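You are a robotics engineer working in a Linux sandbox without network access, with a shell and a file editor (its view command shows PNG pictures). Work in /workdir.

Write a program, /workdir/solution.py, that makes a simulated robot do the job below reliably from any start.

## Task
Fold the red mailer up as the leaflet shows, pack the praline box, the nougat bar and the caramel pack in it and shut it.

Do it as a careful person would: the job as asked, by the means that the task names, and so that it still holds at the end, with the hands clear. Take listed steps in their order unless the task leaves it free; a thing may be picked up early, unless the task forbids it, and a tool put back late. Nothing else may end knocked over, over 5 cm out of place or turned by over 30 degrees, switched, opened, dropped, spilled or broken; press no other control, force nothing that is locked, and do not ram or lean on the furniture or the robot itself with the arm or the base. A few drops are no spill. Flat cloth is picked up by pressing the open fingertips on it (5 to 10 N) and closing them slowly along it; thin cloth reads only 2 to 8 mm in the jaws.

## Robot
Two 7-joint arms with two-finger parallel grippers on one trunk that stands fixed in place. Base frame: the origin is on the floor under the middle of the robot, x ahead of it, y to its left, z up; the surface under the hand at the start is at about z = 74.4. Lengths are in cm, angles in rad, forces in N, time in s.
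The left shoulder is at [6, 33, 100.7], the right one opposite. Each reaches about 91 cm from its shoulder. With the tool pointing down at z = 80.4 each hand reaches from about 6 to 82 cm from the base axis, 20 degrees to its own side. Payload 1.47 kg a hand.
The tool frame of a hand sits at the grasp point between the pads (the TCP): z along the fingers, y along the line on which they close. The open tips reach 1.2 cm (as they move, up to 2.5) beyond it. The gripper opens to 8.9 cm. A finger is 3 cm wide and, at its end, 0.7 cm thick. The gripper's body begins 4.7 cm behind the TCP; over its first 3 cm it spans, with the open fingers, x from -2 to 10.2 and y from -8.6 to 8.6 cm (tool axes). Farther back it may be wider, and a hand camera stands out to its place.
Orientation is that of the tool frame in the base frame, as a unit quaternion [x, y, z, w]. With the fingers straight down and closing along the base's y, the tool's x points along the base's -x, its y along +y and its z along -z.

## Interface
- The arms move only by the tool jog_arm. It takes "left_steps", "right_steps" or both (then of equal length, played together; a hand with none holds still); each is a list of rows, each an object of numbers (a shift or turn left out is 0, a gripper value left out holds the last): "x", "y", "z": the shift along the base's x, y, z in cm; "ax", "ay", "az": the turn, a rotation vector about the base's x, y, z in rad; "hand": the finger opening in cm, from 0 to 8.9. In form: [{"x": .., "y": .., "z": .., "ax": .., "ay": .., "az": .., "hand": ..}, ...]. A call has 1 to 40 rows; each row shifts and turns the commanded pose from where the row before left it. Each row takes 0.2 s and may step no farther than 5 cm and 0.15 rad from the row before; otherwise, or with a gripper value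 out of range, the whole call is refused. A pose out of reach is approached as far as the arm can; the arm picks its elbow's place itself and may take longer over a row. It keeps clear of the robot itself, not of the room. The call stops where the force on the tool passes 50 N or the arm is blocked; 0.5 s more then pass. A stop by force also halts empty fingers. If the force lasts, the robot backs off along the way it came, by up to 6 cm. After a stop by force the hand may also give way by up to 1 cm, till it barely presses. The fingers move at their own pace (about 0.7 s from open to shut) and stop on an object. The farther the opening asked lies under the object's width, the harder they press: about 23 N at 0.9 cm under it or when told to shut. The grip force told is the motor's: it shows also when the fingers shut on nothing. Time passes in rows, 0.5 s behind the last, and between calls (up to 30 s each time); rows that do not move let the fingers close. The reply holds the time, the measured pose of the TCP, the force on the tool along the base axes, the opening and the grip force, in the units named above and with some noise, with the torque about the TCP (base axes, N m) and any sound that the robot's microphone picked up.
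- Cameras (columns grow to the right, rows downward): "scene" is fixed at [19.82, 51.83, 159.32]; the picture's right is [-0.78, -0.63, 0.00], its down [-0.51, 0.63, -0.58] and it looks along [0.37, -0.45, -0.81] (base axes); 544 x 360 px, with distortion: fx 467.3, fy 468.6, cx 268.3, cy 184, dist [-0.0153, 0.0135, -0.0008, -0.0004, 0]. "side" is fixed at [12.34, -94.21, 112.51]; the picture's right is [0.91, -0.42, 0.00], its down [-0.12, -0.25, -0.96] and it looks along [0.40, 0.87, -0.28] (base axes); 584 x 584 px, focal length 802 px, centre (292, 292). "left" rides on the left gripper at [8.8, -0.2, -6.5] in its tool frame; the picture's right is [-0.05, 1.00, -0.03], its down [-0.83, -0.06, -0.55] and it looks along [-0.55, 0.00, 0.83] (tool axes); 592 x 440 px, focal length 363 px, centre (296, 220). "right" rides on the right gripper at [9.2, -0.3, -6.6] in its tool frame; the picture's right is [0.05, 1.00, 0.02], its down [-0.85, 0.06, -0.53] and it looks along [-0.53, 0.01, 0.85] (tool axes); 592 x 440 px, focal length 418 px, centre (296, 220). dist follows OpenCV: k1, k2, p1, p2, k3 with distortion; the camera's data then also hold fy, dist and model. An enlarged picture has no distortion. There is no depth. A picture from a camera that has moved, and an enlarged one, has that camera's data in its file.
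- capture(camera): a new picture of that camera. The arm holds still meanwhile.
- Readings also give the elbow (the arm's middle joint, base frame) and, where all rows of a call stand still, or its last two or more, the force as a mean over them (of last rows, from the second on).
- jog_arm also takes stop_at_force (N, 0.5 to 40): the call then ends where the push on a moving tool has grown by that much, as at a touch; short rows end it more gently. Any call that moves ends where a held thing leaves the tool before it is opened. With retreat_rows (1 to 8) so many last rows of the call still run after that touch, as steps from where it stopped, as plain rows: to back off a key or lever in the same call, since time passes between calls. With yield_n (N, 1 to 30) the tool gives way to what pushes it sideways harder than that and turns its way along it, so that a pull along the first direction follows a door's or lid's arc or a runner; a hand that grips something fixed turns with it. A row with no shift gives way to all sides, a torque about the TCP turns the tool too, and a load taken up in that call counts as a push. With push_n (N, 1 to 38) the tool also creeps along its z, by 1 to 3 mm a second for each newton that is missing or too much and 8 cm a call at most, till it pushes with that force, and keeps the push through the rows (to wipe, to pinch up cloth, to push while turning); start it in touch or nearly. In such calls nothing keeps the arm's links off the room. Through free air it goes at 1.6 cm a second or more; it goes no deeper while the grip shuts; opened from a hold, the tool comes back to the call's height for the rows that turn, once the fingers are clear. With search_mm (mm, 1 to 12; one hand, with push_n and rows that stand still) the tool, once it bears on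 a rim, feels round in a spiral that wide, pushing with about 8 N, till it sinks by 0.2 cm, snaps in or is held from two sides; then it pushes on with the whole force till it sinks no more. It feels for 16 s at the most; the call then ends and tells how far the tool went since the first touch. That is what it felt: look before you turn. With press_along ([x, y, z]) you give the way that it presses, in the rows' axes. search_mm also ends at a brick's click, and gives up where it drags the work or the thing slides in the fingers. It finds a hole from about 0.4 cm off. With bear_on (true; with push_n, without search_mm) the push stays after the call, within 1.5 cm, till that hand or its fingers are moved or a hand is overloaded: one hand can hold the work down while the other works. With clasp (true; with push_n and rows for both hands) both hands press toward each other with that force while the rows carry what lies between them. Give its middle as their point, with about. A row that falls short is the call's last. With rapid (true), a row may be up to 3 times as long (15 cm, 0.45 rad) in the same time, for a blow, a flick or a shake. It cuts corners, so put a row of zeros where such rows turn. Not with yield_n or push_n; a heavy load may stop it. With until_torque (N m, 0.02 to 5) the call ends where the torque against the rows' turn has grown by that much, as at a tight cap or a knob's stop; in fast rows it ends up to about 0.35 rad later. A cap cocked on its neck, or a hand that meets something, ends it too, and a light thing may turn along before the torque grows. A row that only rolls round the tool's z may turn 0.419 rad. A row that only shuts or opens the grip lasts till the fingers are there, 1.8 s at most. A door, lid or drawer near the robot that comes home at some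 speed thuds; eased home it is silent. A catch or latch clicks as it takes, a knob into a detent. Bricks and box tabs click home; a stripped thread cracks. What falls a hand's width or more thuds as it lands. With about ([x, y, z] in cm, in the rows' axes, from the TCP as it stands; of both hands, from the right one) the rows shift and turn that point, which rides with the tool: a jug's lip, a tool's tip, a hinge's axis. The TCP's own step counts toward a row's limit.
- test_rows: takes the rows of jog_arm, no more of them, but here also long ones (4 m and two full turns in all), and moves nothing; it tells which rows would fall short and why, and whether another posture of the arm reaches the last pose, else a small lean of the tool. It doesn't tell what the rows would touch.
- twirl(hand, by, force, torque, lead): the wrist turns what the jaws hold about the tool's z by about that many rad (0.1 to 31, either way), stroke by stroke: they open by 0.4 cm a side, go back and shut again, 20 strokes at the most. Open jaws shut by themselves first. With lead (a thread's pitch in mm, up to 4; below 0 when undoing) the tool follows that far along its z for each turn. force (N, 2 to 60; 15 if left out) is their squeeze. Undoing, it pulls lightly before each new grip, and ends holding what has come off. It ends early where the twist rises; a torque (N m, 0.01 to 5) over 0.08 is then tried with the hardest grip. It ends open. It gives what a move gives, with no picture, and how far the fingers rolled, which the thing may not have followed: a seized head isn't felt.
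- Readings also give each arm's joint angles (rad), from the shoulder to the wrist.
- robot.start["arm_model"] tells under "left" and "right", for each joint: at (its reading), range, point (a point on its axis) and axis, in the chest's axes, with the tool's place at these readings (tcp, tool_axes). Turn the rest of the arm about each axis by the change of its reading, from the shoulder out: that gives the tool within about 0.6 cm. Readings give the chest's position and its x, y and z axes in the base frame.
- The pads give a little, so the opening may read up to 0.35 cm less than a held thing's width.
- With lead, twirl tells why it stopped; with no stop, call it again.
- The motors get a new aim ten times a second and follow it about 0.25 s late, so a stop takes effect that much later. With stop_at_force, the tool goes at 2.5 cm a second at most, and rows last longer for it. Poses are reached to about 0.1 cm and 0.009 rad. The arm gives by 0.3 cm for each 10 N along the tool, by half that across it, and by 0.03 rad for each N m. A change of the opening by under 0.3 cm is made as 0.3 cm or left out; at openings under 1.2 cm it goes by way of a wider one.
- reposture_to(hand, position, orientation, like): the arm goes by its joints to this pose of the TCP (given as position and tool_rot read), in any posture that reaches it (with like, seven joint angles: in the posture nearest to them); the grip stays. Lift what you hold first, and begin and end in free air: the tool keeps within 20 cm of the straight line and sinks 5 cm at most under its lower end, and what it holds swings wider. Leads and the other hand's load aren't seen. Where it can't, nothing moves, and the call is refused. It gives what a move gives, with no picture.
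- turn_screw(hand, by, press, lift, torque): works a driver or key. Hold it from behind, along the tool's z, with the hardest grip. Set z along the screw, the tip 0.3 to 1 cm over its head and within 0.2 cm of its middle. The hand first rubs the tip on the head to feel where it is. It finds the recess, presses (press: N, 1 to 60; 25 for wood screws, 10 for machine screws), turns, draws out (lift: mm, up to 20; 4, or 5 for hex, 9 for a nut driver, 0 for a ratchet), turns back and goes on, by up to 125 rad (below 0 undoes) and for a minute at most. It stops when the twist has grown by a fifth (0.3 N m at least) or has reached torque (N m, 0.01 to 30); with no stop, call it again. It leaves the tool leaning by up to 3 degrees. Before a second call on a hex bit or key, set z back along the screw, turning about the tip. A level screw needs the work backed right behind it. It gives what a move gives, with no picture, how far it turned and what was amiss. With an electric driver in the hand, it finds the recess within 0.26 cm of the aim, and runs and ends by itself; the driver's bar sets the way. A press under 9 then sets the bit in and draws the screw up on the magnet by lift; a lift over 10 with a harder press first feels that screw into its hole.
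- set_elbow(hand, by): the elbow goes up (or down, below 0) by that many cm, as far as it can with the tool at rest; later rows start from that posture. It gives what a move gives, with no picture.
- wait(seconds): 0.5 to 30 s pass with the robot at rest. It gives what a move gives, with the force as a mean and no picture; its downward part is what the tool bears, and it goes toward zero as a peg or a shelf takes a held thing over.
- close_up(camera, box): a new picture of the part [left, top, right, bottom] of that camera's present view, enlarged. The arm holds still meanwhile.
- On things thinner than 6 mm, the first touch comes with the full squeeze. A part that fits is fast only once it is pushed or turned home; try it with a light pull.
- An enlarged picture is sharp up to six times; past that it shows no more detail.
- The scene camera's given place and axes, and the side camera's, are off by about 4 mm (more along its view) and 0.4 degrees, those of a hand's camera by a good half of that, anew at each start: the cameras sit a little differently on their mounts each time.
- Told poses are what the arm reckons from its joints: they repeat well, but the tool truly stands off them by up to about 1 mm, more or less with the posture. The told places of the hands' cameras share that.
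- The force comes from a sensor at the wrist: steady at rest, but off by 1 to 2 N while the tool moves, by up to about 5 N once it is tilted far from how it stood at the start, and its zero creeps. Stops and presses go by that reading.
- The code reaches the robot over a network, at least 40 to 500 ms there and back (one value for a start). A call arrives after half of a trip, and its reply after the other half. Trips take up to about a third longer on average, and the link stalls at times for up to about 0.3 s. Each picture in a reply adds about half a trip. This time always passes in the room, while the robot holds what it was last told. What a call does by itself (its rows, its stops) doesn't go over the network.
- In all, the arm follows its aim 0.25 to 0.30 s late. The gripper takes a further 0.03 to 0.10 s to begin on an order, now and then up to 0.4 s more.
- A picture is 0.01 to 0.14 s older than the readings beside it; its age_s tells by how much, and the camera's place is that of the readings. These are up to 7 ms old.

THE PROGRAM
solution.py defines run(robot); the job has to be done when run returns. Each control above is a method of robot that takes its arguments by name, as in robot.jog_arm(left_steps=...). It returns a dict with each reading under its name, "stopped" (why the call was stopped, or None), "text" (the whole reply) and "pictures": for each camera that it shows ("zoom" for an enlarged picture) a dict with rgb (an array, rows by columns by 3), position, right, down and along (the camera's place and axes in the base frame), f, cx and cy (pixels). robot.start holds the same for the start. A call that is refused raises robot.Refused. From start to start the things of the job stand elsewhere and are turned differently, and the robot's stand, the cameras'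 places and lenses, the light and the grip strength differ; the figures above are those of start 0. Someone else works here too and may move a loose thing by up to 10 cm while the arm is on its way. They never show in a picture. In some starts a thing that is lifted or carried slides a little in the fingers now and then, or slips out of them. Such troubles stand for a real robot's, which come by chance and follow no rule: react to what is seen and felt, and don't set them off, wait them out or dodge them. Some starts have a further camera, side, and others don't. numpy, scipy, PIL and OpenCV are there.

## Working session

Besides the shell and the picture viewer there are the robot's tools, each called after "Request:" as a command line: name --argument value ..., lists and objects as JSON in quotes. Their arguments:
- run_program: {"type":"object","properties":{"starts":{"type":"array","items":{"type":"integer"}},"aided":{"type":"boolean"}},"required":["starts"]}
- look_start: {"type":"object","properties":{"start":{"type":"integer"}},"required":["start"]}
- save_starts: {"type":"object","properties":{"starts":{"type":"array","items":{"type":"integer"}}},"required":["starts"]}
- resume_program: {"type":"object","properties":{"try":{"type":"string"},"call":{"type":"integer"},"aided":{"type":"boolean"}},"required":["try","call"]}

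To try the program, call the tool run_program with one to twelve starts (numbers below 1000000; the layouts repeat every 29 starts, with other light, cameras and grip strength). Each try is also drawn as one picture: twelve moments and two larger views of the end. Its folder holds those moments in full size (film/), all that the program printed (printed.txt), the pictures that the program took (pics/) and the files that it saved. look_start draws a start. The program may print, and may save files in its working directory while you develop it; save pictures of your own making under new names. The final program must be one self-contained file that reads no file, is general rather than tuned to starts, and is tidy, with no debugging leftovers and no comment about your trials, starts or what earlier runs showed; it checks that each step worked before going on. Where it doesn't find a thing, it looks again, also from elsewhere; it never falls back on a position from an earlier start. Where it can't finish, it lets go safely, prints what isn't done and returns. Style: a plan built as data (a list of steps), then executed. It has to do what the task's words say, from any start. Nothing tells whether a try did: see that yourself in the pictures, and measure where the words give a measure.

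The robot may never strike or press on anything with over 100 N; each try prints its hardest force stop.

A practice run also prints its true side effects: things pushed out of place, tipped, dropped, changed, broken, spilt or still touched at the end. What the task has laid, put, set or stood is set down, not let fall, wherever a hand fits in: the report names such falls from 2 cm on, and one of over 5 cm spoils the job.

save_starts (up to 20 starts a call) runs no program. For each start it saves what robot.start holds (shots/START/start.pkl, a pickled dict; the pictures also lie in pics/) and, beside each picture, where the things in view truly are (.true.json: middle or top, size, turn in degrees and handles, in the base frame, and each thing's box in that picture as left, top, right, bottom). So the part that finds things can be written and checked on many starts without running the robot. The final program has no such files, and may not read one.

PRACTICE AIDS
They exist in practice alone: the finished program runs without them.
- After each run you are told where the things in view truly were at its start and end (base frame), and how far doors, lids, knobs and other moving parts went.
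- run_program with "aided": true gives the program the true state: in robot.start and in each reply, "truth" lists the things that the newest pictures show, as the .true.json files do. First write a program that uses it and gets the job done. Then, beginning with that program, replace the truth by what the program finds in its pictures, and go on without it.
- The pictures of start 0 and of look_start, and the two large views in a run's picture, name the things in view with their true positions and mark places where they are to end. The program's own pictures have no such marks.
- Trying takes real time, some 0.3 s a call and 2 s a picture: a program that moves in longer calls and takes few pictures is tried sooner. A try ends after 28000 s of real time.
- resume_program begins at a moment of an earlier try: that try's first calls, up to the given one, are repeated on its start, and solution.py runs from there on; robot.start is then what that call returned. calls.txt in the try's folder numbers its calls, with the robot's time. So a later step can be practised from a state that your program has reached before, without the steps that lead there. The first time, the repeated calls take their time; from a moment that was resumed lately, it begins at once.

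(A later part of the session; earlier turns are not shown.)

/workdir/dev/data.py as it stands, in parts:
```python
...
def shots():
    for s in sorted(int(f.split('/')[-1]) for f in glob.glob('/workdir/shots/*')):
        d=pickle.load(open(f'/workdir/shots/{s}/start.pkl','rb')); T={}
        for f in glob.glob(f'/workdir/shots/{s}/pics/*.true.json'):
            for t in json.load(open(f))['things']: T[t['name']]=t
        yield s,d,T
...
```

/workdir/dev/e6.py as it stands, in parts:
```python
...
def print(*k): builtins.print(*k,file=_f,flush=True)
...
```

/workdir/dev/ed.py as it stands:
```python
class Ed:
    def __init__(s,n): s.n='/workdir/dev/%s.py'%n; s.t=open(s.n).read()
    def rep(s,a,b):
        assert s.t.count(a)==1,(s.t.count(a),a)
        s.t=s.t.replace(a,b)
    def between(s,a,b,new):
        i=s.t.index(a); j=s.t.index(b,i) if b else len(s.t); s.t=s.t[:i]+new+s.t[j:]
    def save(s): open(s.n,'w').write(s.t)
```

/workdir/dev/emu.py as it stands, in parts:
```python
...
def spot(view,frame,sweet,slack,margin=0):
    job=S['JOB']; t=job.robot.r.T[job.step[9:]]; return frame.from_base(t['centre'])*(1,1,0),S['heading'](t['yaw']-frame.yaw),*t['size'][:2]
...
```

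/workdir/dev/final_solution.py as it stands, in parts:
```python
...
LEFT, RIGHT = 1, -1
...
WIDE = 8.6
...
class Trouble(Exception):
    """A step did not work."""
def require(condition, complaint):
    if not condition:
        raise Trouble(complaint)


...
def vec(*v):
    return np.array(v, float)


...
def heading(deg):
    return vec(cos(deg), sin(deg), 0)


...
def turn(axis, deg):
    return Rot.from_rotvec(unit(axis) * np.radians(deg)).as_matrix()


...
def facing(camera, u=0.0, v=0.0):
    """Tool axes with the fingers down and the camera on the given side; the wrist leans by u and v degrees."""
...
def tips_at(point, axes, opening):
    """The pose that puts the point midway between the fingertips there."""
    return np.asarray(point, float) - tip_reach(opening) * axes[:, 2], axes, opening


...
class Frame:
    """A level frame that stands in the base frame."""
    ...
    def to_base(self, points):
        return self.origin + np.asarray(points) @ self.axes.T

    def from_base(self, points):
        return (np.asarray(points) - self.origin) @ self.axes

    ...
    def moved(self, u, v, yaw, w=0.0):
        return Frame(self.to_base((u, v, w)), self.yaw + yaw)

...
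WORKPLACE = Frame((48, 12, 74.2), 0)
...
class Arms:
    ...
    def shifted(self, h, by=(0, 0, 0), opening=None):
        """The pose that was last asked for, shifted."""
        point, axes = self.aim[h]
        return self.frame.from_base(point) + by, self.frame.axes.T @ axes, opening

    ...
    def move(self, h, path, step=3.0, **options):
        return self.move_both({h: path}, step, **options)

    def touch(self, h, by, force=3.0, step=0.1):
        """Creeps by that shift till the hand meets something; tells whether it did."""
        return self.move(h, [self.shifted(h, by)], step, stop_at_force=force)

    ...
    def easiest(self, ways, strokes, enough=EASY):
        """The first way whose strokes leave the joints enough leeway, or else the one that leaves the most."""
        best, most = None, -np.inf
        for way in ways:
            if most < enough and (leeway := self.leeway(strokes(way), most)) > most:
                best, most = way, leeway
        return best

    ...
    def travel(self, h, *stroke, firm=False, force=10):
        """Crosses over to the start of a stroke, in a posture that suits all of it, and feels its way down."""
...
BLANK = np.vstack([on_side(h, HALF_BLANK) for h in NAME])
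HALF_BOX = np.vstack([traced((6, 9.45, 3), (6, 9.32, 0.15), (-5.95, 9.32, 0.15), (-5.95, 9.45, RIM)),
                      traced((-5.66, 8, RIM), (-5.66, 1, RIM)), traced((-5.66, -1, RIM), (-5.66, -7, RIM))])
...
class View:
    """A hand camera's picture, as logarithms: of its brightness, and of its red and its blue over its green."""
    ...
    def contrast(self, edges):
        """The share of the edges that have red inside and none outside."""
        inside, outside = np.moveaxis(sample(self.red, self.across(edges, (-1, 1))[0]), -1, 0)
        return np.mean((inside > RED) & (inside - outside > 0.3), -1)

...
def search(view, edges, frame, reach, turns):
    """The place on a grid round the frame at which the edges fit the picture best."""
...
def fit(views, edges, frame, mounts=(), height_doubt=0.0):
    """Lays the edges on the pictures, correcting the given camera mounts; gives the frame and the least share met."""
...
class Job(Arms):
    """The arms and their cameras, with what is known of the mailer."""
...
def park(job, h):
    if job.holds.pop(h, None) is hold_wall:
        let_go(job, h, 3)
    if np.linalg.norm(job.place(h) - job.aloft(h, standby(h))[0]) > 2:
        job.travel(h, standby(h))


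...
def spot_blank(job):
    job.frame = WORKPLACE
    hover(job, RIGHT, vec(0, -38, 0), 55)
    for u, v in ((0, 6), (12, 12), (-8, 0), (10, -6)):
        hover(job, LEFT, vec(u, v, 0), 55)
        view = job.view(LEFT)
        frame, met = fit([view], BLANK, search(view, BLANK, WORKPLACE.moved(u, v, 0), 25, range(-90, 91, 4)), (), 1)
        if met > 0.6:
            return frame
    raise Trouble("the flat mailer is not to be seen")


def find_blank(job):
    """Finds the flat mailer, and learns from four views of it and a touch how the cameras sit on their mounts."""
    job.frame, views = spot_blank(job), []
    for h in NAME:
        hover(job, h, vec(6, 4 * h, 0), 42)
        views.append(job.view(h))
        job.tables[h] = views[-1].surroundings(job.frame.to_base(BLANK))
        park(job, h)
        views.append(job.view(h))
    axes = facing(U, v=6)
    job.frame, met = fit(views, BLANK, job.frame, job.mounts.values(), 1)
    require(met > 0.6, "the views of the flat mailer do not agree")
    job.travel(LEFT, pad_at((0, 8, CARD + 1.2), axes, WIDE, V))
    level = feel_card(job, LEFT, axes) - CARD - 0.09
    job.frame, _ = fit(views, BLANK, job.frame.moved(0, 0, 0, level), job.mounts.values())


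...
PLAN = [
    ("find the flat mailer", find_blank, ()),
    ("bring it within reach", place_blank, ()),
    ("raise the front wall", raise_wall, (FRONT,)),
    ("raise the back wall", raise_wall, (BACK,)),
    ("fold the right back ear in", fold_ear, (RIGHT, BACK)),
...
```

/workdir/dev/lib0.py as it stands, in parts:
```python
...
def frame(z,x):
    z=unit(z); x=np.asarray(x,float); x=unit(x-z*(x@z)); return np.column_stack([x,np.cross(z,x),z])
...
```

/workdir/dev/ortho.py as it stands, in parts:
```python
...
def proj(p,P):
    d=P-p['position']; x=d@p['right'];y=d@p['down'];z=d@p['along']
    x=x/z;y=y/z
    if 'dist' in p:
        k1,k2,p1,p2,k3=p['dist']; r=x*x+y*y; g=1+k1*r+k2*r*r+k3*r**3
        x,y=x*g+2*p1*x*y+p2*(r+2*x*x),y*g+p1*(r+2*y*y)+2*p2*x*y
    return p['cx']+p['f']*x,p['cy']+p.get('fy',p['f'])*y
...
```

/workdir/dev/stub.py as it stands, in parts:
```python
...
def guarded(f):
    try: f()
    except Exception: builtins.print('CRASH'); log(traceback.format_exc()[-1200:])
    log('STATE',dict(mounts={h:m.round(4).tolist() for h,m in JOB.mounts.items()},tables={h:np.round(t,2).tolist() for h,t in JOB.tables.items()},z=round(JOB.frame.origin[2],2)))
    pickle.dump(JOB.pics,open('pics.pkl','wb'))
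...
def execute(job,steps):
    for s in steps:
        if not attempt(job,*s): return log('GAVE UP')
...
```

```bash
cd /workdir && cat dev/ortho.py; cat dev/data.py; cat dev/mc.py; cat dev/emu.py
```

```text
import pickle,sys,json,glob,numpy as np,cv2
from PIL import Image
def proj(p,P):
    d=P-p['position']; x=d@p['right'];y=d@p['down'];z=d@p['along']
    x=x/z;y=y/z
    if 'dist' in p:
        k1,k2,p1,p2,k3=p['dist']; r=x*x+y*y; g=1+k1*r+k2*r*r+k3*r**3
        x,y=x*g+2*p1*x*y+p2*(r+2*x*x),y*g+p1*(r+2*y*y)+2*p2*x*y
    return p['cx']+p['f']*x,p['cy']+p.get('fy',p['f'])*y
if __name__=='__main__':
  ims=[]
  for s in range(15):
    d=pickle.load(open(f'shots/{s}/start.pkl','rb'))
    T={}
    for f in glob.glob(f'shots/{s}/pics/*.true.json'):
        for t in json.load(open(f))['things']: T[t['name']]=t
    m=T['red mailer']; c=np.array(m['centre']);a=np.radians(m['yaw']+90)
    U,V=np.meshgrid(np.arange(55,-35,-.25),np.arange(45,-50,-.25),indexing='ij')
    P=c+np.stack([U*np.cos(a)-V*np.sin(a),U*np.sin(a)+V*np.cos(a),0*U],-1)
    p=d['pictures']['scene']
    x,y=proj(p,P)
    ims.append(cv2.remap(p['rgb'],x.astype('f4'),y.astype('f4'),cv2.INTER_LINEAR))
  Image.fromarray(np.vstack([np.hstack(ims[i*5:i*5+5]) for i in range(3)])).save('/tmp/m.png')
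import pickle,glob,json,numpy as np
def shots():
    for s in sorted(int(f.split('/')[-1]) for f in glob.glob('/workdir/shots/*')):
        d=pickle.load(open(f'/workdir/shots/{s}/start.pkl','rb')); T={}
        for f in glob.glob(f'/workdir/shots/{s}/pics/*.true.json'):
            for t in json.load(open(f))['things']: T[t['name']]=t
        yield s,d,T
def runs(pat='*'):
    for f in sorted(glob.glob('/workdir/runs/%s/pics.pkl'%pat)):
        P=pickle.load(open(f,'rb'))
        if P: yield f.split('/')[3],P
from emu import *
rng=np.random.default_rng(int(sys.argv[1]))
for i in range(int(sys.argv[2])):
    go(int(rng.integers(15)),(round(rng.uniform(33,58)),round(rng.uniform(2,28)),round(rng.uniform(-48,40))))
# kinematic dry run of the whole plan on the known layouts
import sys,os,json,glob; sys.path.insert(0,'/workdir/dev'); os.chdir('/tmp')
from kin import *
from feas import clear
S={}; exec(''.join(open('/workdir/dev/%s.py'%n).read() for n in('core','see','fold','plan','stub')),S)
S['require']=lambda *k:None
def touch(s,h,by,force=3,step=.1): s.move(h,[s.shifted(h,np.array(by)*0.5)]); return True
S['Arms'].touch=touch; S['has_card']=lambda *k:True
DRAG=S['drag']
def true_frame(job): m=job.robot.r.T['red mailer']; return S['Frame']((*m['centre'][:2],m['foot_top_z'][0]),m['yaw']%180-90)
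def look(s,h,share=0):
    if 'the box' not in s.step: s.frame=true_frame(s)
    return True
class FV:
    red=np.zeros(1)
    def surroundings(s,e): return 0,0
def spot(view,frame,sweet,slack,margin=0):
    job=S['JOB']; t=job.robot.r.T[job.step[9:]]; return frame.from_base(t['centre'])*(1,1,0),S['heading'](t['yaw']-frame.yaw),*t['size'][:2]
def is_packed(job,h,sweet,goal): S['locate'](job,h); return False
S['Job'].look=look; S['Job'].view=lambda s,h:FV(); S['Job'].share=lambda *k:0; S['Job'].sees_card=lambda *k:0
S.update(lies_ready=lambda *k:1,search=lambda *k:0,fit=lambda *k:(true_frame(S['JOB']),1),spot_sweet=spot,slippage=lambda *k:0,packed_at=is_packed,feel_card=lambda *k:.39)
class Mock:
    Refused=Exception
    def __init__(m,s,lay=None):
        d=pickle.load(open(f'/workdir/shots/{s}/start.pkl','rb')); m.K=arms(s); m.q={h:np.array([d[n+'_joint angles']]) for h,n in S['NAME'].items()}
        m.T={}
        for f in glob.glob(f'/workdir/shots/{s}/pics/*.true.json'):
            for t in json.load(open(f))['things']: m.T[t['name']]=t
        if lay: m.T['red mailer']['centre'][:2]=lay[:2]; m.T['red mailer']['yaw']=lay[2]-90
        m.aim={h:[x[0] for x in m.K[h].fk(m.q[h])[:2]] for h in m.q}; m.t=0; m.bad={}; m.job=None; m.rep=0
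        m.start={**d,**m.reply()}
    def reply(m):
        r=dict(stopped=None,text='t: click',t=m.t,truth=list(m.T.values()),pictures={'left':{},'right':{}})
        for h,n in S['NAME'].items():
            r.update({n+'_position':m.aim[h][0],n+'_tool_rot':Rot.from_matrix(m.aim[h][1]).as_quat(),n+'_width':0.3,n+'_wrist_force':[0,0,0],n+'_joint angles':m.q[h][0]})
        return r
    def jog_arm(m,left_steps=(),right_steps=(),**o):
        m.t+=0.7+0.2*max(len(left_steps),len(right_steps))
        for h,rows in((1,left_steps),(-1,right_steps)):
            k=m.K[h]
            for r in rows:
                d=np.array([r[c] for c in'xyz']); w=np.array([r['a'+c] for c in'xyz']); assert np.linalg.norm(d)<5 and np.linalg.norm(w)<0.15
                if 'stop_at_force' in o: m.t+=max(0,np.linalg.norm(d)/2.5-0.2)
                m.aim[h]=[m.aim[h][0]+d,Rot.from_rotvec(w).as_matrix()@m.aim[h][1]]
                q,e=k.step(m.q[h],*m.aim[h],n=4,lam=0.004,mx=0.3)
                if e[0]>0.1: q,e=k.step(q,*m.aim[h],n=60,lam=0.004,mx=0.1)
                if np.abs(q-m.q[h]).max()>0.6: m.bad.setdefault((m.job.step.replace('the ','')[:20],'LR'[h<0]),set()).add('fast')
                m.q[h]=q; lim=np.minimum(q-k.rng[:,0],k.rng[:,1]-q)[0]
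                key=(m.job.step.replace('the ','')[:20],'LR'[h<0])
                if e[0]>0.15: m.bad.setdefault(key,set()).add('X'+('^' if m.aim[h][0][2]>88 else ''))
                if os.environ.get('DBG') and os.environ['DBG']==key[0]+key[1]: print(m.job.frame.from_base(m.aim[h][0]).round(1),q[0],e)
                if lim.min()<0.05: m.bad.setdefault(key,set()).add('j%d'%(lim.argmin()+1))
        return m.reply()
    def reposture_to(m,hand,position,orientation,like):
        h=1 if hand=='left' else -1; m.aim[h]=[np.array(position),Rot.from_quat(orientation).as_matrix()]; m.q[h],e=m.K[h].step(np.array([like]),*m.aim[h],n=30,lam=0.01); m.rep+=1; m.t+=3; return m.reply()
    def wait(m,seconds): m.t+=seconds; return m.reply()
    def capture(m,camera): return m.reply()
def go(s,lay=None):
    m=Mock(s,lay); job=m.job=S['Job'](m); ways=[]
    S['st']=lambda a,n,*k,**w: ways.append('{%s %s}'%(''.join(x[0] for x in a.step.split() if x!='the'),n.replace(', ',',').replace('way ','').replace('0.30 ','').replace('tight ',''))) if n.startswith(('way','tight')) and not (n[:3]=='way' and ('(' not in n or 'pack' in a.step) and '0.30' in n and 'side' not in a.step and 'the box' not in a.step) and not ('wall' in a.step and '0.30' in n and 'side' not in a.step) and not (n[0]=='t' and float(n.split()[2])>0.15 and not ('[' in n and 'left' in n)) else None
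    def drag(job,goal):
        m.T['red mailer']['centre'][:2]=goal.origin[:2]; m.T['red mailer']['yaw']=goal.yaw-90; ways.append('->%s %.0f'%(goal.origin[:2].round(),goal.yaw)); DRAG(job,goal)
    S['drag']=drag
    for what,step,args in S['PLAN']:
        job.step=what; f=job.frame; step(job,*args); m.T['red mailer']['centre'][:2]=job.frame.origin[:2]; m.T['red mailer']['yaw']=job.frame.yaw-90
        if what.startswith('roll the left'): m.T['red mailer']['centre'][:2]=job.frame.to_base((1.6,0.5,0))[:2]; m.T['red mailer']['yaw']+=3
    print(s,lay or LAY[s],'t=%d rep=%d'%(m.t,m.rep),*ways,'\n     ',' '.join('[%s %s %s]'%(*k,','.join(sorted(v))) for k,v in m.bad.items()),flush=True)
if __name__=='__main__':
    for s in(map(int,sys.argv[1:]) if len(sys.argv)>1 else LAY): go(s)
```

```bash
cd /workdir/dev && cat > /tmp/a.py <<'E'
import sys; sys.path.insert(0,'/workdir/dev')
from data import *
from ortho import proj
import cv2
from PIL import Image
ims=[]
for s,d,T in shots():
    m=T.get('red mailer'); l=T.get('red mailer lid')
    if s<27 or s in(47,76,105,134):
        dd=np.array(l['centre'])-m['centre']
        print(s,m['centre'],m['yaw'],round(np.degrees(np.arctan2(dd[1],dd[0]))),[ (T[n]['centre'][:2]) for n in('praline box','nougat bar','caramel pack') if n in T])
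    if s in(18,47,76,105,134,17):
        if s==18: print({n:(t['centre'],t.get('size')) for n,t in T.items() if 'mailer' not in n})
        X,Y=np.meshgrid(np.arange(115,5,-.25),np.arange(85,-45,-.25),indexing='ij')
        P=np.stack([X,Y,0*X+m['centre'][2]],-1); p=d['pictures']['scene']; x,y=proj(p,P)
        im=cv2.remap(p['rgb'],x.astype('f4'),y.astype('f4'),cv2.INTER_LINEAR).copy()
        for gx in range(20,115,20):
            for gy in range(-40,85,20): cv2.circle(im,(int((85-gy)*4),int((115-gx)*4)),2,(0,255,255),-1)
        ims.append(im)
Image.fromarray(np.vstack([np.hstack(ims[i*3:i*3+3]) for i in range(2)])).save('/tmp/m.png')
E
python3 /tmp/a.py
```

```text
Traceback (most recent call last):
  File "/tmp/a.py", line 10, in <module>
    dd=np.array(l['centre'])-m['centre']
                ~^^^^^^^^^^
TypeError: 'NoneType' object is not subscriptable
```

View /tmp/m.png

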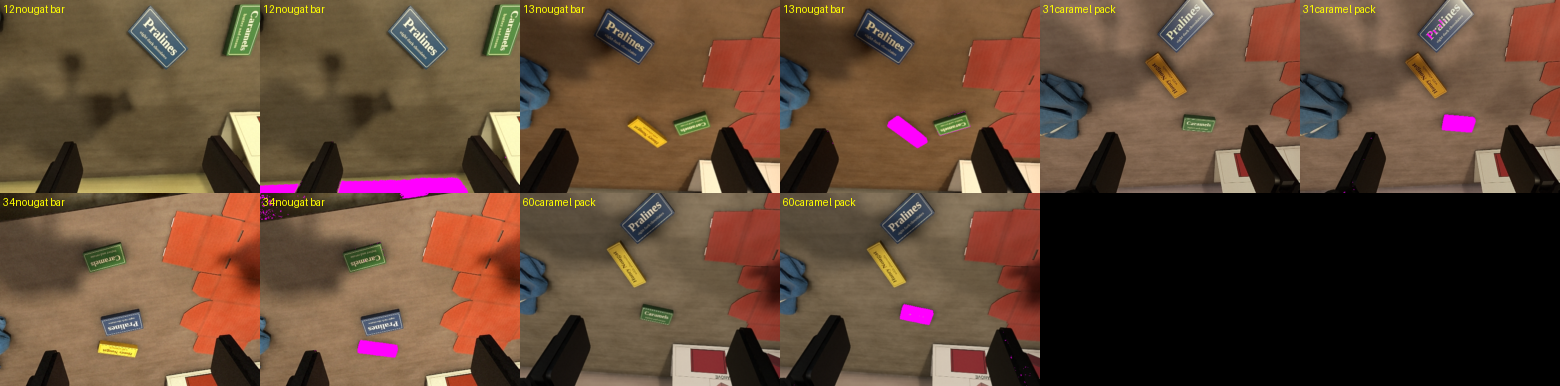

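```bash
cd /workdir/dev && sed -i "s/l=T.get('red mailer lid')/l=T.get('red mailer lid') or T.get('red mailer back wall') or m/" /tmp/a.py && python3 /tmp/a.py
```

```text
0 [42.8, 3.3, 74.5] -87.0 3 [[51.5, -40.5], [48.7, -27.8], [35.9, -27.1]]
1 [34.1, 10.9, 74.7] -120.0 -30 [[35.2, -31.4], [24.6, -20.0], [48.3, -24.3]]
2 [40.9, 18.4, 74.5] -90.0 0 [[37.1, -18.7], [48.2, -23.3], [63.7, -15.8]]
3 [49.6, 13.0, 73.8] -78.0 12 [[60.7, -12.6], [59.7, -27.4], [37.2, -17.5]]
4 [56.7, 24.1, 74.5] -137.0 -47 [[46.6, -4.7], [72.8, -9.4], [54.9, -19.4]]
5 [44.7, 23.1, 73.3] -105.0 -15 [[59.1, -11.1], [67.8, -13.1], [41.7, -13.4]]
6 [44.1, 17.1, 74.1] -90.0 0 [[58.4, -10.4], [51.7, -18.9], [35.3, -3.4]]
7 [48.7, 26.7, 73.2] -82.0 8 [[47.1, -16.4], [62.8, 4.1], [73.6, -7.8]]
8 [51.7, 10.4, 74.6] -93.0 -2 [[38.9, -9.1], [50.5, -26.7], [65.0, -13.4]]
9 [43.8, 24.8, 74.6] -71.0 19 [[62.9, -10.2], [42.9, -5.2], [37.4, -23.4]]
10 [37.6, 21.8, 73.4] -87.0 3 [[36.0, -10.8], [60.9, 0.9], [45.7, -7.6]]
11 [47.9, 18.8, 74.5] -93.0 -4 [[46.0, -26.8], [68.4, -2.7], [55.5, -12.3]]
12 [34.3, 18.2, 74.8] -87.0 3 [[51.4, -15.2], [37.4, -12.7], [50.8, -0.5]]
13 [52.0, 21.2, 74.4] -92.0 -2 [[45.1, -19.2], [70.5, -15.1], [67.4, -3.7]]
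14 [36.1, 13.7, 74.6] -112.0 -22 [[29.7, -34.5], [44.9, -24.4], [51.7, -12.7]]
15 [45.7, 13.4, 75.0] -44.0 46 [[71.3, -3.6], [36.7, -13.3], [48.5, -13.5]]
16 [46.7, 27.2, 73.9] -105.0 -14 [[63.2, -2.4], [44.4, -19.5], [73.6, -9.0]]
17 [40.3, 19.7, 74.9] -79.0 11 [[48.9, -9.6], [60.1, -19.5], [32.1, -11.7]]
18 [62.4, 24.1, 74.8] 133.0 -137 [[46.5, -10.6], [69.1, -3.5], [67.6, -22.6]]
{'praline box': ([46.5, -10.6, 75.5], [9.3, 5.0, 1.7]), 'nougat bar': ([69.1, -3.5, 75.5], [11.2, 3.5, 1.6]), 'caramel pack': ([67.6, -22.6, 75.5], [9.1, 4.9, 1.7])}
19 [36.4, 20.2, 73.2] -97.0 -7 [[40.2, -10.4], [56.2, -15.9], [62.9, -1.1]]
20 [43.1, 7.6, 74.9] -73.0 17 [[66.5, -16.8], [47.9, -33.6], [43.5, -22.9]]
21 [40.7, 17.6, 75.1] -88.0 2 [[51.8, -16.4], [57.5, -6.8], [33.4, -13.8]]
22 [37.7, 29.0, 75.1] -41.0 49 [[34.4, 0.7], [50.0, -12.2], [55.1, -0.5]]
23 [40.8, 0.4, 73.4] -62.0 28 [[36.6, -23.9], [55.0, -35.4], [60.4, -23.7]]
24 [38.0, 3.5, 73.9] -74.0 16 [[56.2, -14.0], [34.4, -21.8], [60.4, -25.4]]
25 [49.8, 17.1, 75.0] -101.0 -12 [[37.5, -28.0], [57.5, -9.6], [66.8, -21.6]]
26 [37.8, 12.7, 73.3] -49.0 41 [[26.7, -13.5], [41.2, -22.6], [54.9, -28.8]]
47 [62.4, 24.1, 74.8] 133.0 -137 [[46.5, -10.6], [69.1, -3.5], [67.6, -22.6]]
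76 [62.4, 24.1, 74.8] 133.0 -137 [[46.5, -10.6], [69.1, -3.5], [67.6, -22.6]]
105 [62.4, 24.1, 74.8] 133.0 -137 [[46.5, -10.6], [69.1, -3.5], [67.6, -22.6]]
134 [62.4, 24.1, 74.8] 133.0 -137 [[46.5, -10.6], [69.1, -3.5], [67.6, -22.6]]
```

View /tmp/m.png

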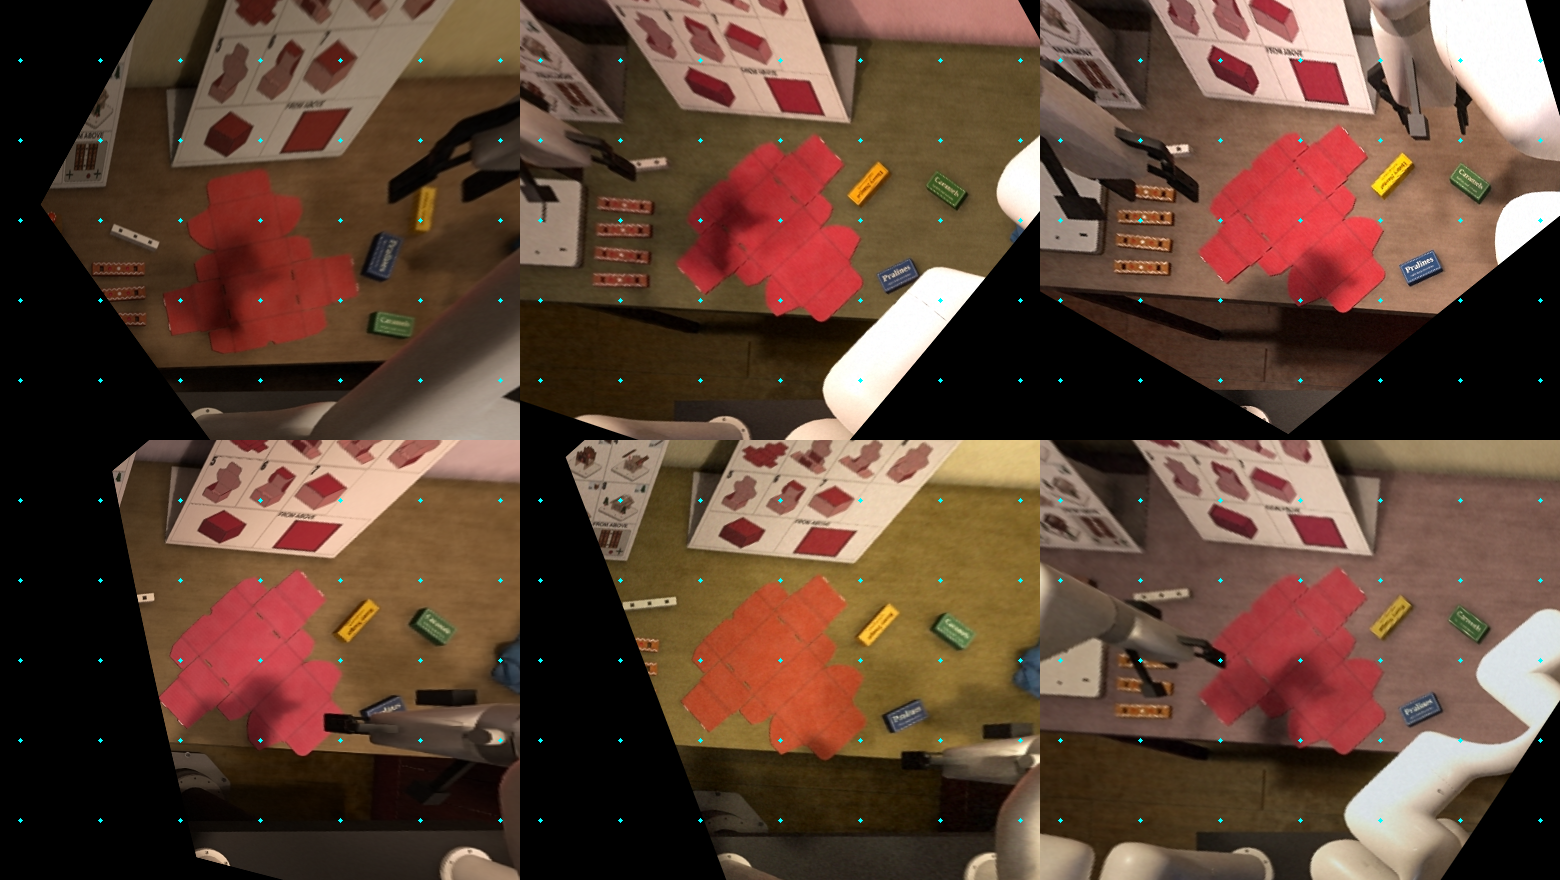

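```bash
cd /workdir && cat runs/101_start18/pics/008_left.json | head -c 600; echo; head -12 runs/101_start18/calls.txt | cut -c1-200; cat > /tmp/b.py <<'E'
import sys,os,glob,json,time; os.chdir('/tmp')
import numpy as np
from PIL import Image
S={}; exec(''.join(open('/workdir/dev/%s.py'%n).read() for n in('core','see','fold','plan','stub')),S); globals().update({k:v for k,v in S.items() if k[0]!='_'})
def load(f):
    j=json.load(open(f.replace('.png','.json'))); p={k:(np.array(v) if isinstance(v,list) else v) for k,v in j.items()}; p['rgb']=np.array(Image.open(f).convert('RGB')); return p
def truth(s):
    T={}
    for f in glob.glob(f'/workdir/shots/{s%29}/pics/*.true.json'):
        for t in json.load(open(f))['things']: T[t['name']]=t
    m=T['red mailer']; return m['centre'],(m['yaw']+270)%360-180
if __name__=='__main__':
  for r in sorted(sum((glob.glob('/workdir/runs/%s'%a) for a in sys.argv[1:]),[])):
    s=int(r.split('start')[1]); fs=sorted(glob.glob(r+'/pics/*_left.png'))[1:]
    for f,(u,v) in zip(fs[:4 if s%29==18 else 1],((0, 6), (12, 12), (-8, 0), (10, -6))):
        view=View(load(f),np.zeros(6)); t=time.time(); out=[]
        for rg in (range(-90,90,4),range(90,270,4)):
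            g=search(view, BLANK, WORKPLACE.moved(u, v, 0), 25, rg)
            fr,met=fit([view],BLANK,g,(),1); out.append('%s z%.1f met %.2f c0 %.2f c %.2f'%(fr,fr.origin[2],met,view.contrast(g.to_base(BLANK)),view.contrast(fr.to_base(BLANK))))
        print(s,truth(s),out,'%.1fs'%(time.time()-t),flush=True)
E
python3 /tmp/b.py '101_*'
```

```text
{"position": [47.69, 18.21, 129.05], "right": [-0.4014, -0.9145, 0.052], "down": [-0.9151, 0.3978, -0.0662], "along": [0.0398, -0.0741, -0.9965], "f": 371.8, "cx": 296.0, "cy": 220.0, "age_s": 0.048}
1 3.6 s reposture_to
2 5.0 s jog_arm
3 6.1 s jog_arm
4 10.1 s reposture_to
5 11.5 s jog_arm
6 11.7 s capture
7 15.7 s reposture_to
8 17.4 s jog_arm
9 17.5 s capture
10 20.9 s reposture_to
11 21.8 s jog_arm
12 21.9 s capture
15 ([45.7, 13.4, 75.0], 46.0) ['<46,14,46> z74.7 met 0.97 c0 0.98 c 0.99', '<46,14,226> z74.7 met 0.54 c0 0.54 c 0.55'] 3.9s
16 ([46.7, 27.2, 73.9], -15.0) ['<47,27,-14> z73.8 met 0.93 c0 0.94 c 0.94', '<47,27,166> z73.8 met 0.62 c0 0.49 c 0.50'] 3.9s
17 ([40.3, 19.7, 74.9], 11.0) ['<40,20,11> z74.4 met 0.96 c0 0.79 c 0.84', '<40,20,191> z74.4 met 0.63 c0 0.43 c 0.43'] 4.0s
18 ([62.4, 24.1, 74.8], -137.0) ['<63,24,43> z74.1 met 0.58 c0 0.55 c 0.55', '<63,24,223> z74.1 met 0.98 c0 0.98 c 0.99'] 4.0s
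18 ([62.4, 24.1, 74.8], -137.0) ['<63,24,43> z74.1 met 0.56 c0 0.54 c 0.55', '<63,24,223> z74.1 met 0.90 c0 0.93 c 0.93'] 4.1s
18 ([62.4, 24.1, 74.8], -137.0) ['<63,24,42> z74.2 met 0.75 c0 0.54 c 0.53', '<63,24,222> z74.1 met 0.96 c0 0.98 c 0.98'] 4.1s
18 ([62.4, 24.1, 74.8], -137.0) ['<63,24,43> z74.1 met 0.55 c0 0.55 c 0.53', '<63,24,223> z74.1 met 0.97 c0 0.80 c 0.81'] 3.8s
19 ([36.4, 20.2, 73.2], -7.0) ['<36,20,-7> z73.3 met 0.88 c0 0.96 c 0.97', '<36,20,173> z73.4 met 0.73 c0 0.52 c 0.53'] 3.8s
20 ([43.1, 7.6, 74.9], 17.0) ['<43,7,17> z74.6 met 0.85 c0 0.94 c 0.99', '<43,7,197> z74.6 met 0.57 c0 0.51 c 0.54'] 4.0s
21 ([40.7, 17.6, 75.1], 2.0) ['<41,18,2> z75.2 met 0.97 c0 0.92 c 0.96', '<41,18,182> z75.2 met 0.75 c0 0.52 c 0.52'] 4.0s
22 ([37.7, 29.0, 75.1], 49.0) ['<38,29,49> z74.6 met 0.83 c0 0.58 c 0.59', '<48,26,92> z74.7 met 0.10 c0 0.19 c 0.17'] 3.9s
23 ([40.8, 0.4, 73.4], 28.0) ['<41,0,29> z73.5 met 0.87 c0 0.96 c 0.97', '<41,1,209> z73.5 met 0.66 c0 0.54 c 0.55'] 3.9s
24 ([38.0, 3.5, 73.9], 16.0) ['<38,3,16> z73.8 met 0.88 c0 0.89 c 0.96', '<38,3,196> z73.8 met 0.66 c0 0.49 c 0.55'] 4.0s
25 ([49.8, 17.1, 75.0], -11.0) ['<50,17,-11> z74.8 met 0.98 c0 0.89 c 0.98', '<50,17,169> z74.8 met 0.62 c0 0.45 c 0.54'] 3.9s
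26 ([37.8, 12.7, 73.3], 41.0) ['<38,12,41> z72.9 met 0.90 c0 0.74 c 0.92', '<38,12,221> z73.0 met 0.49 c0 0.38 c 0.48'] 3.8s
```

```bash
cd /workdir/dev && cat > /tmp/e.py <<'E'
import sys; sys.path.insert(0,'/workdir/dev')
from ed import Ed
e=Ed('fold')
e.rep("""        frame, met = fit([view], BLANK, search(view, BLANK, WORKPLACE.moved(u, v, 0), 25, range(-90, 91, 4)), (), 1)
""","""        frame, met = fit([view], BLANK, search(view, BLANK, WORKPLACE.moved(u, v, 0), 25, range(-180, 180, 4)), (), 1)
""")
e.rep('''def find_blank(job):
''','''def spin_stroke(start, shift, angle):
    """Slides the pose by the shift, then turns it on the spot."""
    point, axes, opening = start
    turning = np.linspace(0, angle, int(abs(angle) / 5) + 2)
    return [start] + [(point + shift, turn(W, t) @ axes, opening) for t in turning]


def turn_blank(job, h):
    """Spins the blank under the open fingers till its lid points away, first drawing it clear of what is beyond it."""
    for _ in range(4):
        blank = spot_blank(job)
        st(job, 'spotted %s' % blank)
        if abs(blank.yaw) < 52:
            return
        job.frame = Frame(blank.to_base(BLANK_MIDDLE), 0)
        edges = job.frame.from_base(blank.to_base(BLANK))
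        spin = partial(spin_stroke, shift=vec(*edges[:, 0, :2].max(0) + 1 - BLANK_RADIUS, 0), angle=-blank.yaw)
        starts = [tips_at(2.5 * W, facing(heading(roll)), WIDE) for roll in range(0, 360, 45)]
        park(job, -h)
        job.travel(h, *spin(job.easiest(starts, lambda start: [(h, spin(start))])))
        require(job.touch(h, -4 * W), "there is no card under the hand")
        st(job, 'there %.2f' % job.view(-h).contrast(job.frame.to_base(edges[h * edges[:, 0, 1] < 0])), h)
        if job.view(-h).contrast(job.frame.to_base(edges[h * edges[:, 0, 1] < 0])) > 0.4:
            job.move(h, spin(job.shifted(h, -0.6 * W)), 0.7)
            st(job, 'spun', h)
        job.move(h, [job.shifted(h, 3 * W)], 1)
    raise Trouble("it does not turn")


def find_blank(job):
''')
e.save()
e=Ed('see')
e.rep("""HALF_BOX = ""","""BLANK_MIDDLE, BLANK_RADIUS = vec(5.4, 0, 0), 25.9
HALF_BOX = """)
e.save()
e=Ed('plan')
e.rep('''    ("find the flat mailer", find_blank, ()),
''','''    ("turn the flat mailer's front to the robot", turn_blank, (LEFT,)),
    ("measure its place", find_blank, ()),
''')
e.save()
E
python3 /tmp/e.py; cat > e18.py <<'E'
def run(robot):
    def f():
        job=Job(robot); execute(job,PLAN[:3])
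    guarded(f)
E
./mk e18.py; cat s; cat l
```

```text
#!/usr/bin/env python3
import sys,glob,re,os
n=sys.argv[1] if len(sys.argv)>1 else sorted(os.listdir('/workdir/runs'))[-1][:3]
for d in sorted(glob.glob('/workdir/runs/%s*'%n)):
    t=open(d+'/log.txt').read(); f=lambda p:' '.join(re.findall(p,t))
    rolls=[(re.findall(r'  press \d+',r),'click' in r) for r in re.findall(r'== roll.*?(?=\n==|\Z)',t,re.S)]
    looks=sorted(re.findall(r'look \w+ (\S+)',t))
    print(d.split('_')[1],'found',f(r'found (\S+ dz \S+)'),'drags',t.count('dragged'),'takes',t.count('taken'),'looks',*looks[:3],'card',f(r'card (\S+)'),'moved'*('  moved' in t),'rolls',*['%d%s'%(len(a),'c'*c) for a,c in rolls],'slid',f(r'slid (\S+)'),'packed',f(r'packed (\d\d+)'),'pile',f(r'pile \S+ (\S+)'),'bent',f(r'bent .*? r F\[ *(\S+)'),'home',f(r'home (-?0\S+)'))
    step=''
    for l in t.split('\n'):
        if l[:2]=='==': step=l
        if 'TROUBLE' in l or 'Error' in l: print('   ',step,l[:230])
#!/bin/bash
cd /workdir; n=${1:-$(ls runs | tail -1 | cut -c1-3)}; for d in runs/${n}*; do echo "#### $d"; grep -v -E "row [23] .left hand.: LEFT.. ..l..|row [23] .right hand.: LEFT.. ..r..|way 0.30 |  (bite|level|top|taken|drawn|look|item) " $d/log.txt | sed -E 's/\[ ?-?0\.[0-2]? +-?0\.[0-2]? +0\.[12]\] -?[01]\/0//' | cut -c1-150; done
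```

Request:
run_program --starts '[18,47,76]' --aided true

```text
start 18: the program ran to its end; ended at 667 s after 286 calls; force stops 0; side effects: none; picture: runs/103_start18/film.png
truly, at the start (base frame, cm): red mailer middle [62.4, 24.1, 74.8], turned 133.0 degrees; praline box middle [46.5, -10.6, 75.5], turned -65.0 degrees; red mailer inside top [62.2, 23.8, 75.0], turned 133.0 degrees; nougat bar middle [69.1, -3.5, 75.5], turned 137.0 degrees; caramel pack middle [67.6, -22.6, 75.5], turned -126.0 degrees; red mailer right outer wall middle [53.8, 33.5, 74.8], turned to -0.0 degrees (shut 90.0, open 0.0); red mailer right wall top middle [51.2, 36.3, 74.8], turned to 0.0 degrees (shut 90.0, open 0.0); red mailer right front ear middle [61.3, 38.9, 74.8], turned to -0.0 degrees (shut 90.0, open 0.0); red mailer right back ear middle [47.8, 26.4, 74.8], turned to 0.0 degrees (shut 90.0, open 0.0); red mailer right inner wall middle [48.7, 39.0, 74.8], turned to 0.0 degrees (shut 90.0, open 0.0); red mailer front wall middle [69.3, 30.4, 74.8], turned to 0.0 degrees (shut 90.0, open 0.0); red mailer back wall middle [55.6, 17.7, 74.8], turned to -0.0 degrees (shut 90.0, open 0.0); red mailer right lid wing middle [41.5, 19.4, 74.8], turned to 0.0 degrees (shut 90.0, open 0.0); red mailer lid middle [48.8, 11.5, 74.8], turned to -0.0 degrees (shut 90.0, open 0.0); red mailer left outer wall middle [71.1, 14.7, 74.8], turned to -0.0 degrees (shut 90.0, open 0.0); red mailer left front ear middle [77.1, 21.8, 74.8], turned to -0.0 degrees (shut 90.0, open 0.0)
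truly, at the end (base frame, cm): red mailer middle [52.6, -8.1, 74.8], turned 172.0 degrees; praline box middle [60.6, -39.2, 75.5], turned -26.0 degrees; red mailer inside top [52.6, -8.5, 75.0], turned 172.0 degrees; nougat bar middle [72.2, -18.7, 75.5], turned 176.0 degrees; caramel pack middle [68.5, -25.3, 75.5], turned -117.0 degrees; red mailer tuck flap middle [48.7, -35.2, 74.8], turned to -0.0 degrees (shut 90.0, open 0.0); red mailer lid middle [50.0, -26.4, 74.8], turned to 0.0 degrees (shut 90.0, open 0.0); red mailer front wall middle [54.0, 1.2, 74.8], turned to 0.0 degrees (shut 90.0, open 0.0); red mailer left lid wing middle [60.6, -28.0, 74.8], turned to 0.2 degrees (shut 90.0, open 0.0); red mailer right front ear middle [42.4, 2.7, 74.8], turned to 0.0 degrees (shut 90.0, open 0.0); red mailer right lid wing middle [39.3, -24.9, 74.8], turned to 0.0 degrees (shut 90.0, open 0.0); red mailer back wall middle [51.3, -17.3, 74.8], turned to -0.0 degrees (shut 90.0, open 0.0); blue t-shirt middle [60.6, -50.8, 77.0], its own corners (two of the hem, then the upper outer ends) [[55.2, -52.2, 74.9], [61.1, -50.1, 74.8], [63.1, -57.1, 74.8], [58.6, -41.1, 75.9]], the middle of its top edge [65.4, -47.7, 74.8], 21% lying open; red mailer left back ear middle [62.8, -18.8, 74.8], turned to 0.5 degrees (shut 90.0, open 0.0); red mailer left front ear middle [65.5, -0.6, 74.8], turned to 0.0 degrees (shut 90.0, open 0.0); red mailer right back ear middle [39.8, -15.5, 74.8], turned to 0.1 degrees (shut 90.0, open 0.0)
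truly, parts that move: red mailer right outer wall turns from 90 (shut) to 0 (open) degrees: -0 at the start, -0 to -0 on the way, -0 at the end; red mailer right wall top turns from 90 (shut) to 0 (open) degrees: 0 at the start, 0 to 0 on the way, 0 at the end; red mailer right front ear turns from 90 (shut) to 0 (open) degrees: -0 at the start, -0 to -0 on the way, 0 at the end; red mailer right back ear turns from 90 (shut) to 0 (open) degrees: 0 at the start, 0 to 0.1 on the way, 0.1 at the end; red mailer right inner wall turns from 90 (shut) to 0 (open) degrees: 0 at the start, 0 to 0 on the way, -0 at the end; red mailer front wall turns from 90 (shut) to 0 (open) degrees: 0 at the start, 0 to 0 on the way, 0 at the end; red mailer back wall turns from 90 (shut) to 0 (open) degrees: -0 at the start, -0 to -0 on the way, -0 at the end; red mailer right lid wing turns from 90 (shut) to 0 (open) degrees: 0 at the start, 0 to 0 on the way, 0 at the end
Could not turn the flat mailer's front to the robot: it does not turn
Could not turn the flat mailer's front to the robot: it does not turn
Could not turn the flat mailer's front to the robot: it does not turn
Could not turn the flat mailer's front to the robot: it does not turn

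start 47: the program ran to its end; ended at 711 s after 302 calls; force stops 0; side effects: none; picture: runs/103_start47/film.png
truly, at the start (base frame, cm): red mailer middle [62.4, 24.1, 74.8], turned 133.0 degrees; praline box middle [46.5, -10.6, 75.5], turned -65.0 degrees; red mailer inside top [62.2, 23.8, 75.0], turned 133.0 degrees; nougat bar middle [69.1, -3.5, 75.5], turned 137.0 degrees; caramel pack middle [67.6, -22.6, 75.5], turned -126.0 degrees; red mailer right lid wing middle [41.5, 19.4, 74.8], turned to 0.0 degrees (shut 90.0, open 0.0); red mailer right back ear middle [47.8, 26.4, 74.8], turned to 0.0 degrees (shut 90.0, open 0.0); red mailer lid middle [48.8, 11.5, 74.8], turned to -0.0 degrees (shut 90.0, open 0.0); red mailer left lid wing middle [56.1, 3.6, 74.8], turned to 0.0 degrees (shut 90.0, open 0.0); red mailer back wall middle [55.6, 17.7, 74.8], turned to -0.0 degrees (shut 90.0, open 0.0); red mailer tuck flap middle [42.3, 5.5, 74.8], turned to -0.0 degrees (shut 90.0, open 0.0); blue t-shirt middle [60.2, -50.1, 76.8], its own corners (two of the hem, then the upper outer ends) [[55.0, -52.1, 75.0], [60.6, -49.6, 74.8], [63.1, -56.5, 74.8], [56.5, -38.4, 74.8]], the middle of its top edge [64.9, -46.9, 74.8], 22% lying open; red mailer right outer wall middle [53.8, 33.5, 74.8], turned to -0.0 degrees (shut 90.0, open 0.0); red mailer right wall top middle [51.2, 36.3, 74.8], turned to 0.0 degrees (shut 90.0, open 0.0); red mailer right inner wall middle [48.7, 39.0, 74.8], turned to 0.0 degrees (shut 90.0, open 0.0); red mailer left back ear middle [63.6, 9.3, 74.8], turned to 0.0 degrees (shut 90.0, open 0.0)
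truly, at the end (base frame, cm): red mailer middle [46.2, -15.0, 74.8], turned -167.0 degrees; praline box middle [48.8, -50.7, 75.5], turned -80.0 degrees; red mailer inside top [46.3, -15.4, 75.0], turned -167.0 degrees; nougat bar middle [72.7, -16.7, 75.5], turned -166.0 degrees; caramel pack middle [69.5, -24.6, 75.5], turned -105.0 degrees; red mailer tuck flap middle [52.4, -41.7, 74.8], turned to -0.0 degrees (shut 90.0, open 0.0); red mailer lid middle [50.4, -33.1, 74.8], turned to 0.0 degrees (shut 90.0, open 0.0); red mailer right lid wing middle [39.9, -35.5, 74.8], turned to 0.0 degrees (shut 90.0, open 0.0); red mailer front wall middle [44.1, -5.9, 74.8], turned to 0.0 degrees (shut 90.0, open 0.0); red mailer left front ear middle [55.4, -3.4, 74.8], turned to 0.0 degrees (shut 90.0, open 0.0); blue t-shirt middle [60.2, -50.8, 76.9], its own corners (two of the hem, then the upper outer ends) [[55.3, -53.5, 74.8], [60.6, -50.0, 74.8], [63.6, -56.7, 74.8], [55.3, -39.5, 75.2]], the middle of its top edge [64.8, -47.0, 74.9], 21% lying open; red mailer back wall middle [48.3, -24.1, 74.8], turned to -0.0 degrees (shut 90.0, open 0.0); red mailer right back ear middle [36.9, -26.6, 74.8], turned to 0.1 degrees (shut 90.0, open 0.0); red mailer left lid wing middle [60.9, -30.7, 74.8], turned to 0.2 degrees (shut 90.0, open 0.0); red mailer right front ear middle [32.8, -8.7, 74.8], turned to 0.0 degrees (shut 90.0, open 0.0); red mailer left outer wall middle [58.7, -12.1, 74.8], turned to 0.0 degrees (shut 90.0, open 0.0)
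truly, parts that move: red mailer right lid wing turns from 90 (shut) to 0 (open) degrees: 0 at the start, 0 to 0 on the way, 0 at the end; red mailer right back ear turns from 90 (shut) to 0 (open) degrees: 0 at the start, 0 to 0.1 on the way, 0.1 at the end; red mailer lid turns from 90 (shut) to 0 (open) degrees: -0 at the start, -0 to -0 on the way, 0 at the end; red mailer left lid wing turns from 90 (shut) to 0 (open) degrees: 0 at the start, 0 to 0.2 on the way, 0.2 at the end; red mailer back wall turns from 90 (shut) to 0 (open) degrees: -0 at the start, -0 to -0 on the way, -0 at the end; red mailer tuck flap turns from 90 (shut) to 0 (open) degrees: -0 at the start, -0 to -0 on the way, -0 at the end; red mailer right outer wall turns from 90 (shut) to 0 (open) degrees: -0 at the start, -0 to -0 on the way, -0 at the end; red mailer right wall top turns from 90 (shut) to 0 (open) degrees: 0 at the start, 0 to 0 on the way, -0 at the end
Could not turn the flat mailer's front to the robot: it does not turn
Could not turn the flat mailer's front to the robot: it does not turn
Could not turn the flat mailer's front to the robot: it does not turn
Could not turn the flat mailer's front to the robot: it does not turn

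start 76: the program ran to its end; ended at 709 s after 303 calls; force stops 0; side effects: none; picture: runs/103_start76/film.png
truly, at the start (base frame, cm): red mailer middle [62.4, 24.1, 74.8], turned 133.0 degrees; praline box middle [46.5, -10.6, 75.5], turned -65.0 degrees; red mailer inside top [62.2, 23.8, 75.0], turned 133.0 degrees; nougat bar middle [69.1, -3.5, 75.5], turned 137.0 degrees; caramel pack middle [67.6, -22.6, 75.5], turned -126.0 degrees; red mailer right lid wing middle [41.5, 19.4, 74.8], turned to 0.0 degrees (shut 90.0, open 0.0); red mailer right back ear middle [47.8, 26.4, 74.8], turned to 0.0 degrees (shut 90.0, open 0.0); red mailer back wall middle [55.6, 17.7, 74.8], turned to -0.0 degrees (shut 90.0, open 0.0); red mailer lid middle [48.8, 11.5, 74.8], turned to -0.0 degrees (shut 90.0, open 0.0); red mailer right outer wall middle [53.8, 33.5, 74.8], turned to -0.0 degrees (shut 90.0, open 0.0); red mailer right wall top middle [51.2, 36.3, 74.8], turned to 0.0 degrees (shut 90.0, open 0.0); red mailer tuck flap middle [42.3, 5.5, 74.8], turned to -0.0 degrees (shut 90.0, open 0.0); red mailer right inner wall middle [48.7, 39.0, 74.8], turned to 0.0 degrees (shut 90.0, open 0.0); red mailer left lid wing middle [56.1, 3.6, 74.8], turned to 0.0 degrees (shut 90.0, open 0.0); red mailer left back ear middle [63.6, 9.3, 74.8], turned to 0.0 degrees (shut 90.0, open 0.0); red mailer right front ear middle [61.3, 38.9, 74.8], turned to -0.0 degrees (shut 90.0, open 0.0)
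truly, at the end (base frame, cm): red mailer middle [49.0, -12.3, 74.8], turned -173.0 degrees; praline box middle [50.2, -47.8, 75.5], turned -83.0 degrees; red mailer inside top [49.0, -12.7, 75.0], turned -173.0 degrees; nougat bar middle [72.8, -17.2, 75.5], turned -173.0 degrees; caramel pack middle [69.4, -24.5, 75.5], turned -104.0 degrees; red mailer tuck flap middle [52.3, -39.5, 74.8], turned to 0.0 degrees (shut 90.0, open 0.0); red mailer lid middle [51.2, -30.7, 74.8], turned to -0.0 degrees (shut 90.0, open 0.0); red mailer right lid wing middle [40.6, -32.1, 74.8], turned to 0.0 degrees (shut 90.0, open 0.0); red mailer front wall middle [47.9, -3.1, 74.8], turned to 0.0 degrees (shut 90.0, open 0.0); red mailer left front ear middle [59.4, -1.8, 74.8], turned to 0.0 degrees (shut 90.0, open 0.0); red mailer back wall middle [50.1, -21.6, 74.8], turned to -0.0 degrees (shut 90.0, open 0.0); red mailer left lid wing middle [61.9, -29.4, 74.8], turned to 0.3 degrees (shut 90.0, open 0.0); blue t-shirt middle [60.4, -50.8, 76.9], its own corners (two of the hem, then the upper outer ends) [[55.3, -53.7, 74.8], [60.7, -49.9, 74.8], [63.5, -56.7, 74.8], [54.6, -40.5, 75.3]], the middle of its top edge [64.9, -47.0, 74.9], 20% lying open; red mailer right back ear middle [38.6, -22.9, 74.8], turned to 0.1 degrees (shut 90.0, open 0.0); red mailer right front ear middle [36.3, -4.6, 74.8], turned to 0.0 degrees (shut 90.0, open 0.0); red mailer left back ear middle [61.7, -20.1, 74.8], turned to 0.7 degrees (shut 90.0, open 0.0)
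truly, parts that move: red mailer right lid wing turns from 90 (shut) to 0 (open) degrees: 0 at the start, 0 to 0 on the way, 0 at the end; red mailer right back ear turns from 90 (shut) to 0 (open) degrees: 0 at the start, 0 to 0.1 on the way, 0.1 at the end; red mailer back wall turns from 90 (shut) to 0 (open) degrees: -0 at the start, -0 to -0 on the way, -0 at the end; red mailer lid turns from 90 (shut) to 0 (open) degrees: -0 at the start, -0 to -0 on the way, -0 at the end; red mailer right outer wall turns from 90 (shut) to 0 (open) degrees: -0 at the start, -0 to -0 on the way, 0 at the end; red mailer right wall top turns from 90 (shut) to 0 (open) degrees: 0 at the start, 0 to 0 on the way, -0 at the end; red mailer tuck flap turns from 90 (shut) to 0 (open) degrees: -0 at the start, -0 to -0 on the way, 0 at the end; red mailer right inner wall turns from 90 (shut) to 0 (open) degrees: 0 at the start, 0 to 0 on the way, -0 at the end
Could not turn the flat mailer's front to the robot: it does not turn
Could not turn the flat mailer's front to the robot: it does not turn
Could not turn the flat mailer's front to the robot: it does not turn
Could not turn the flat mailer's front to the robot: it does not turn
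```

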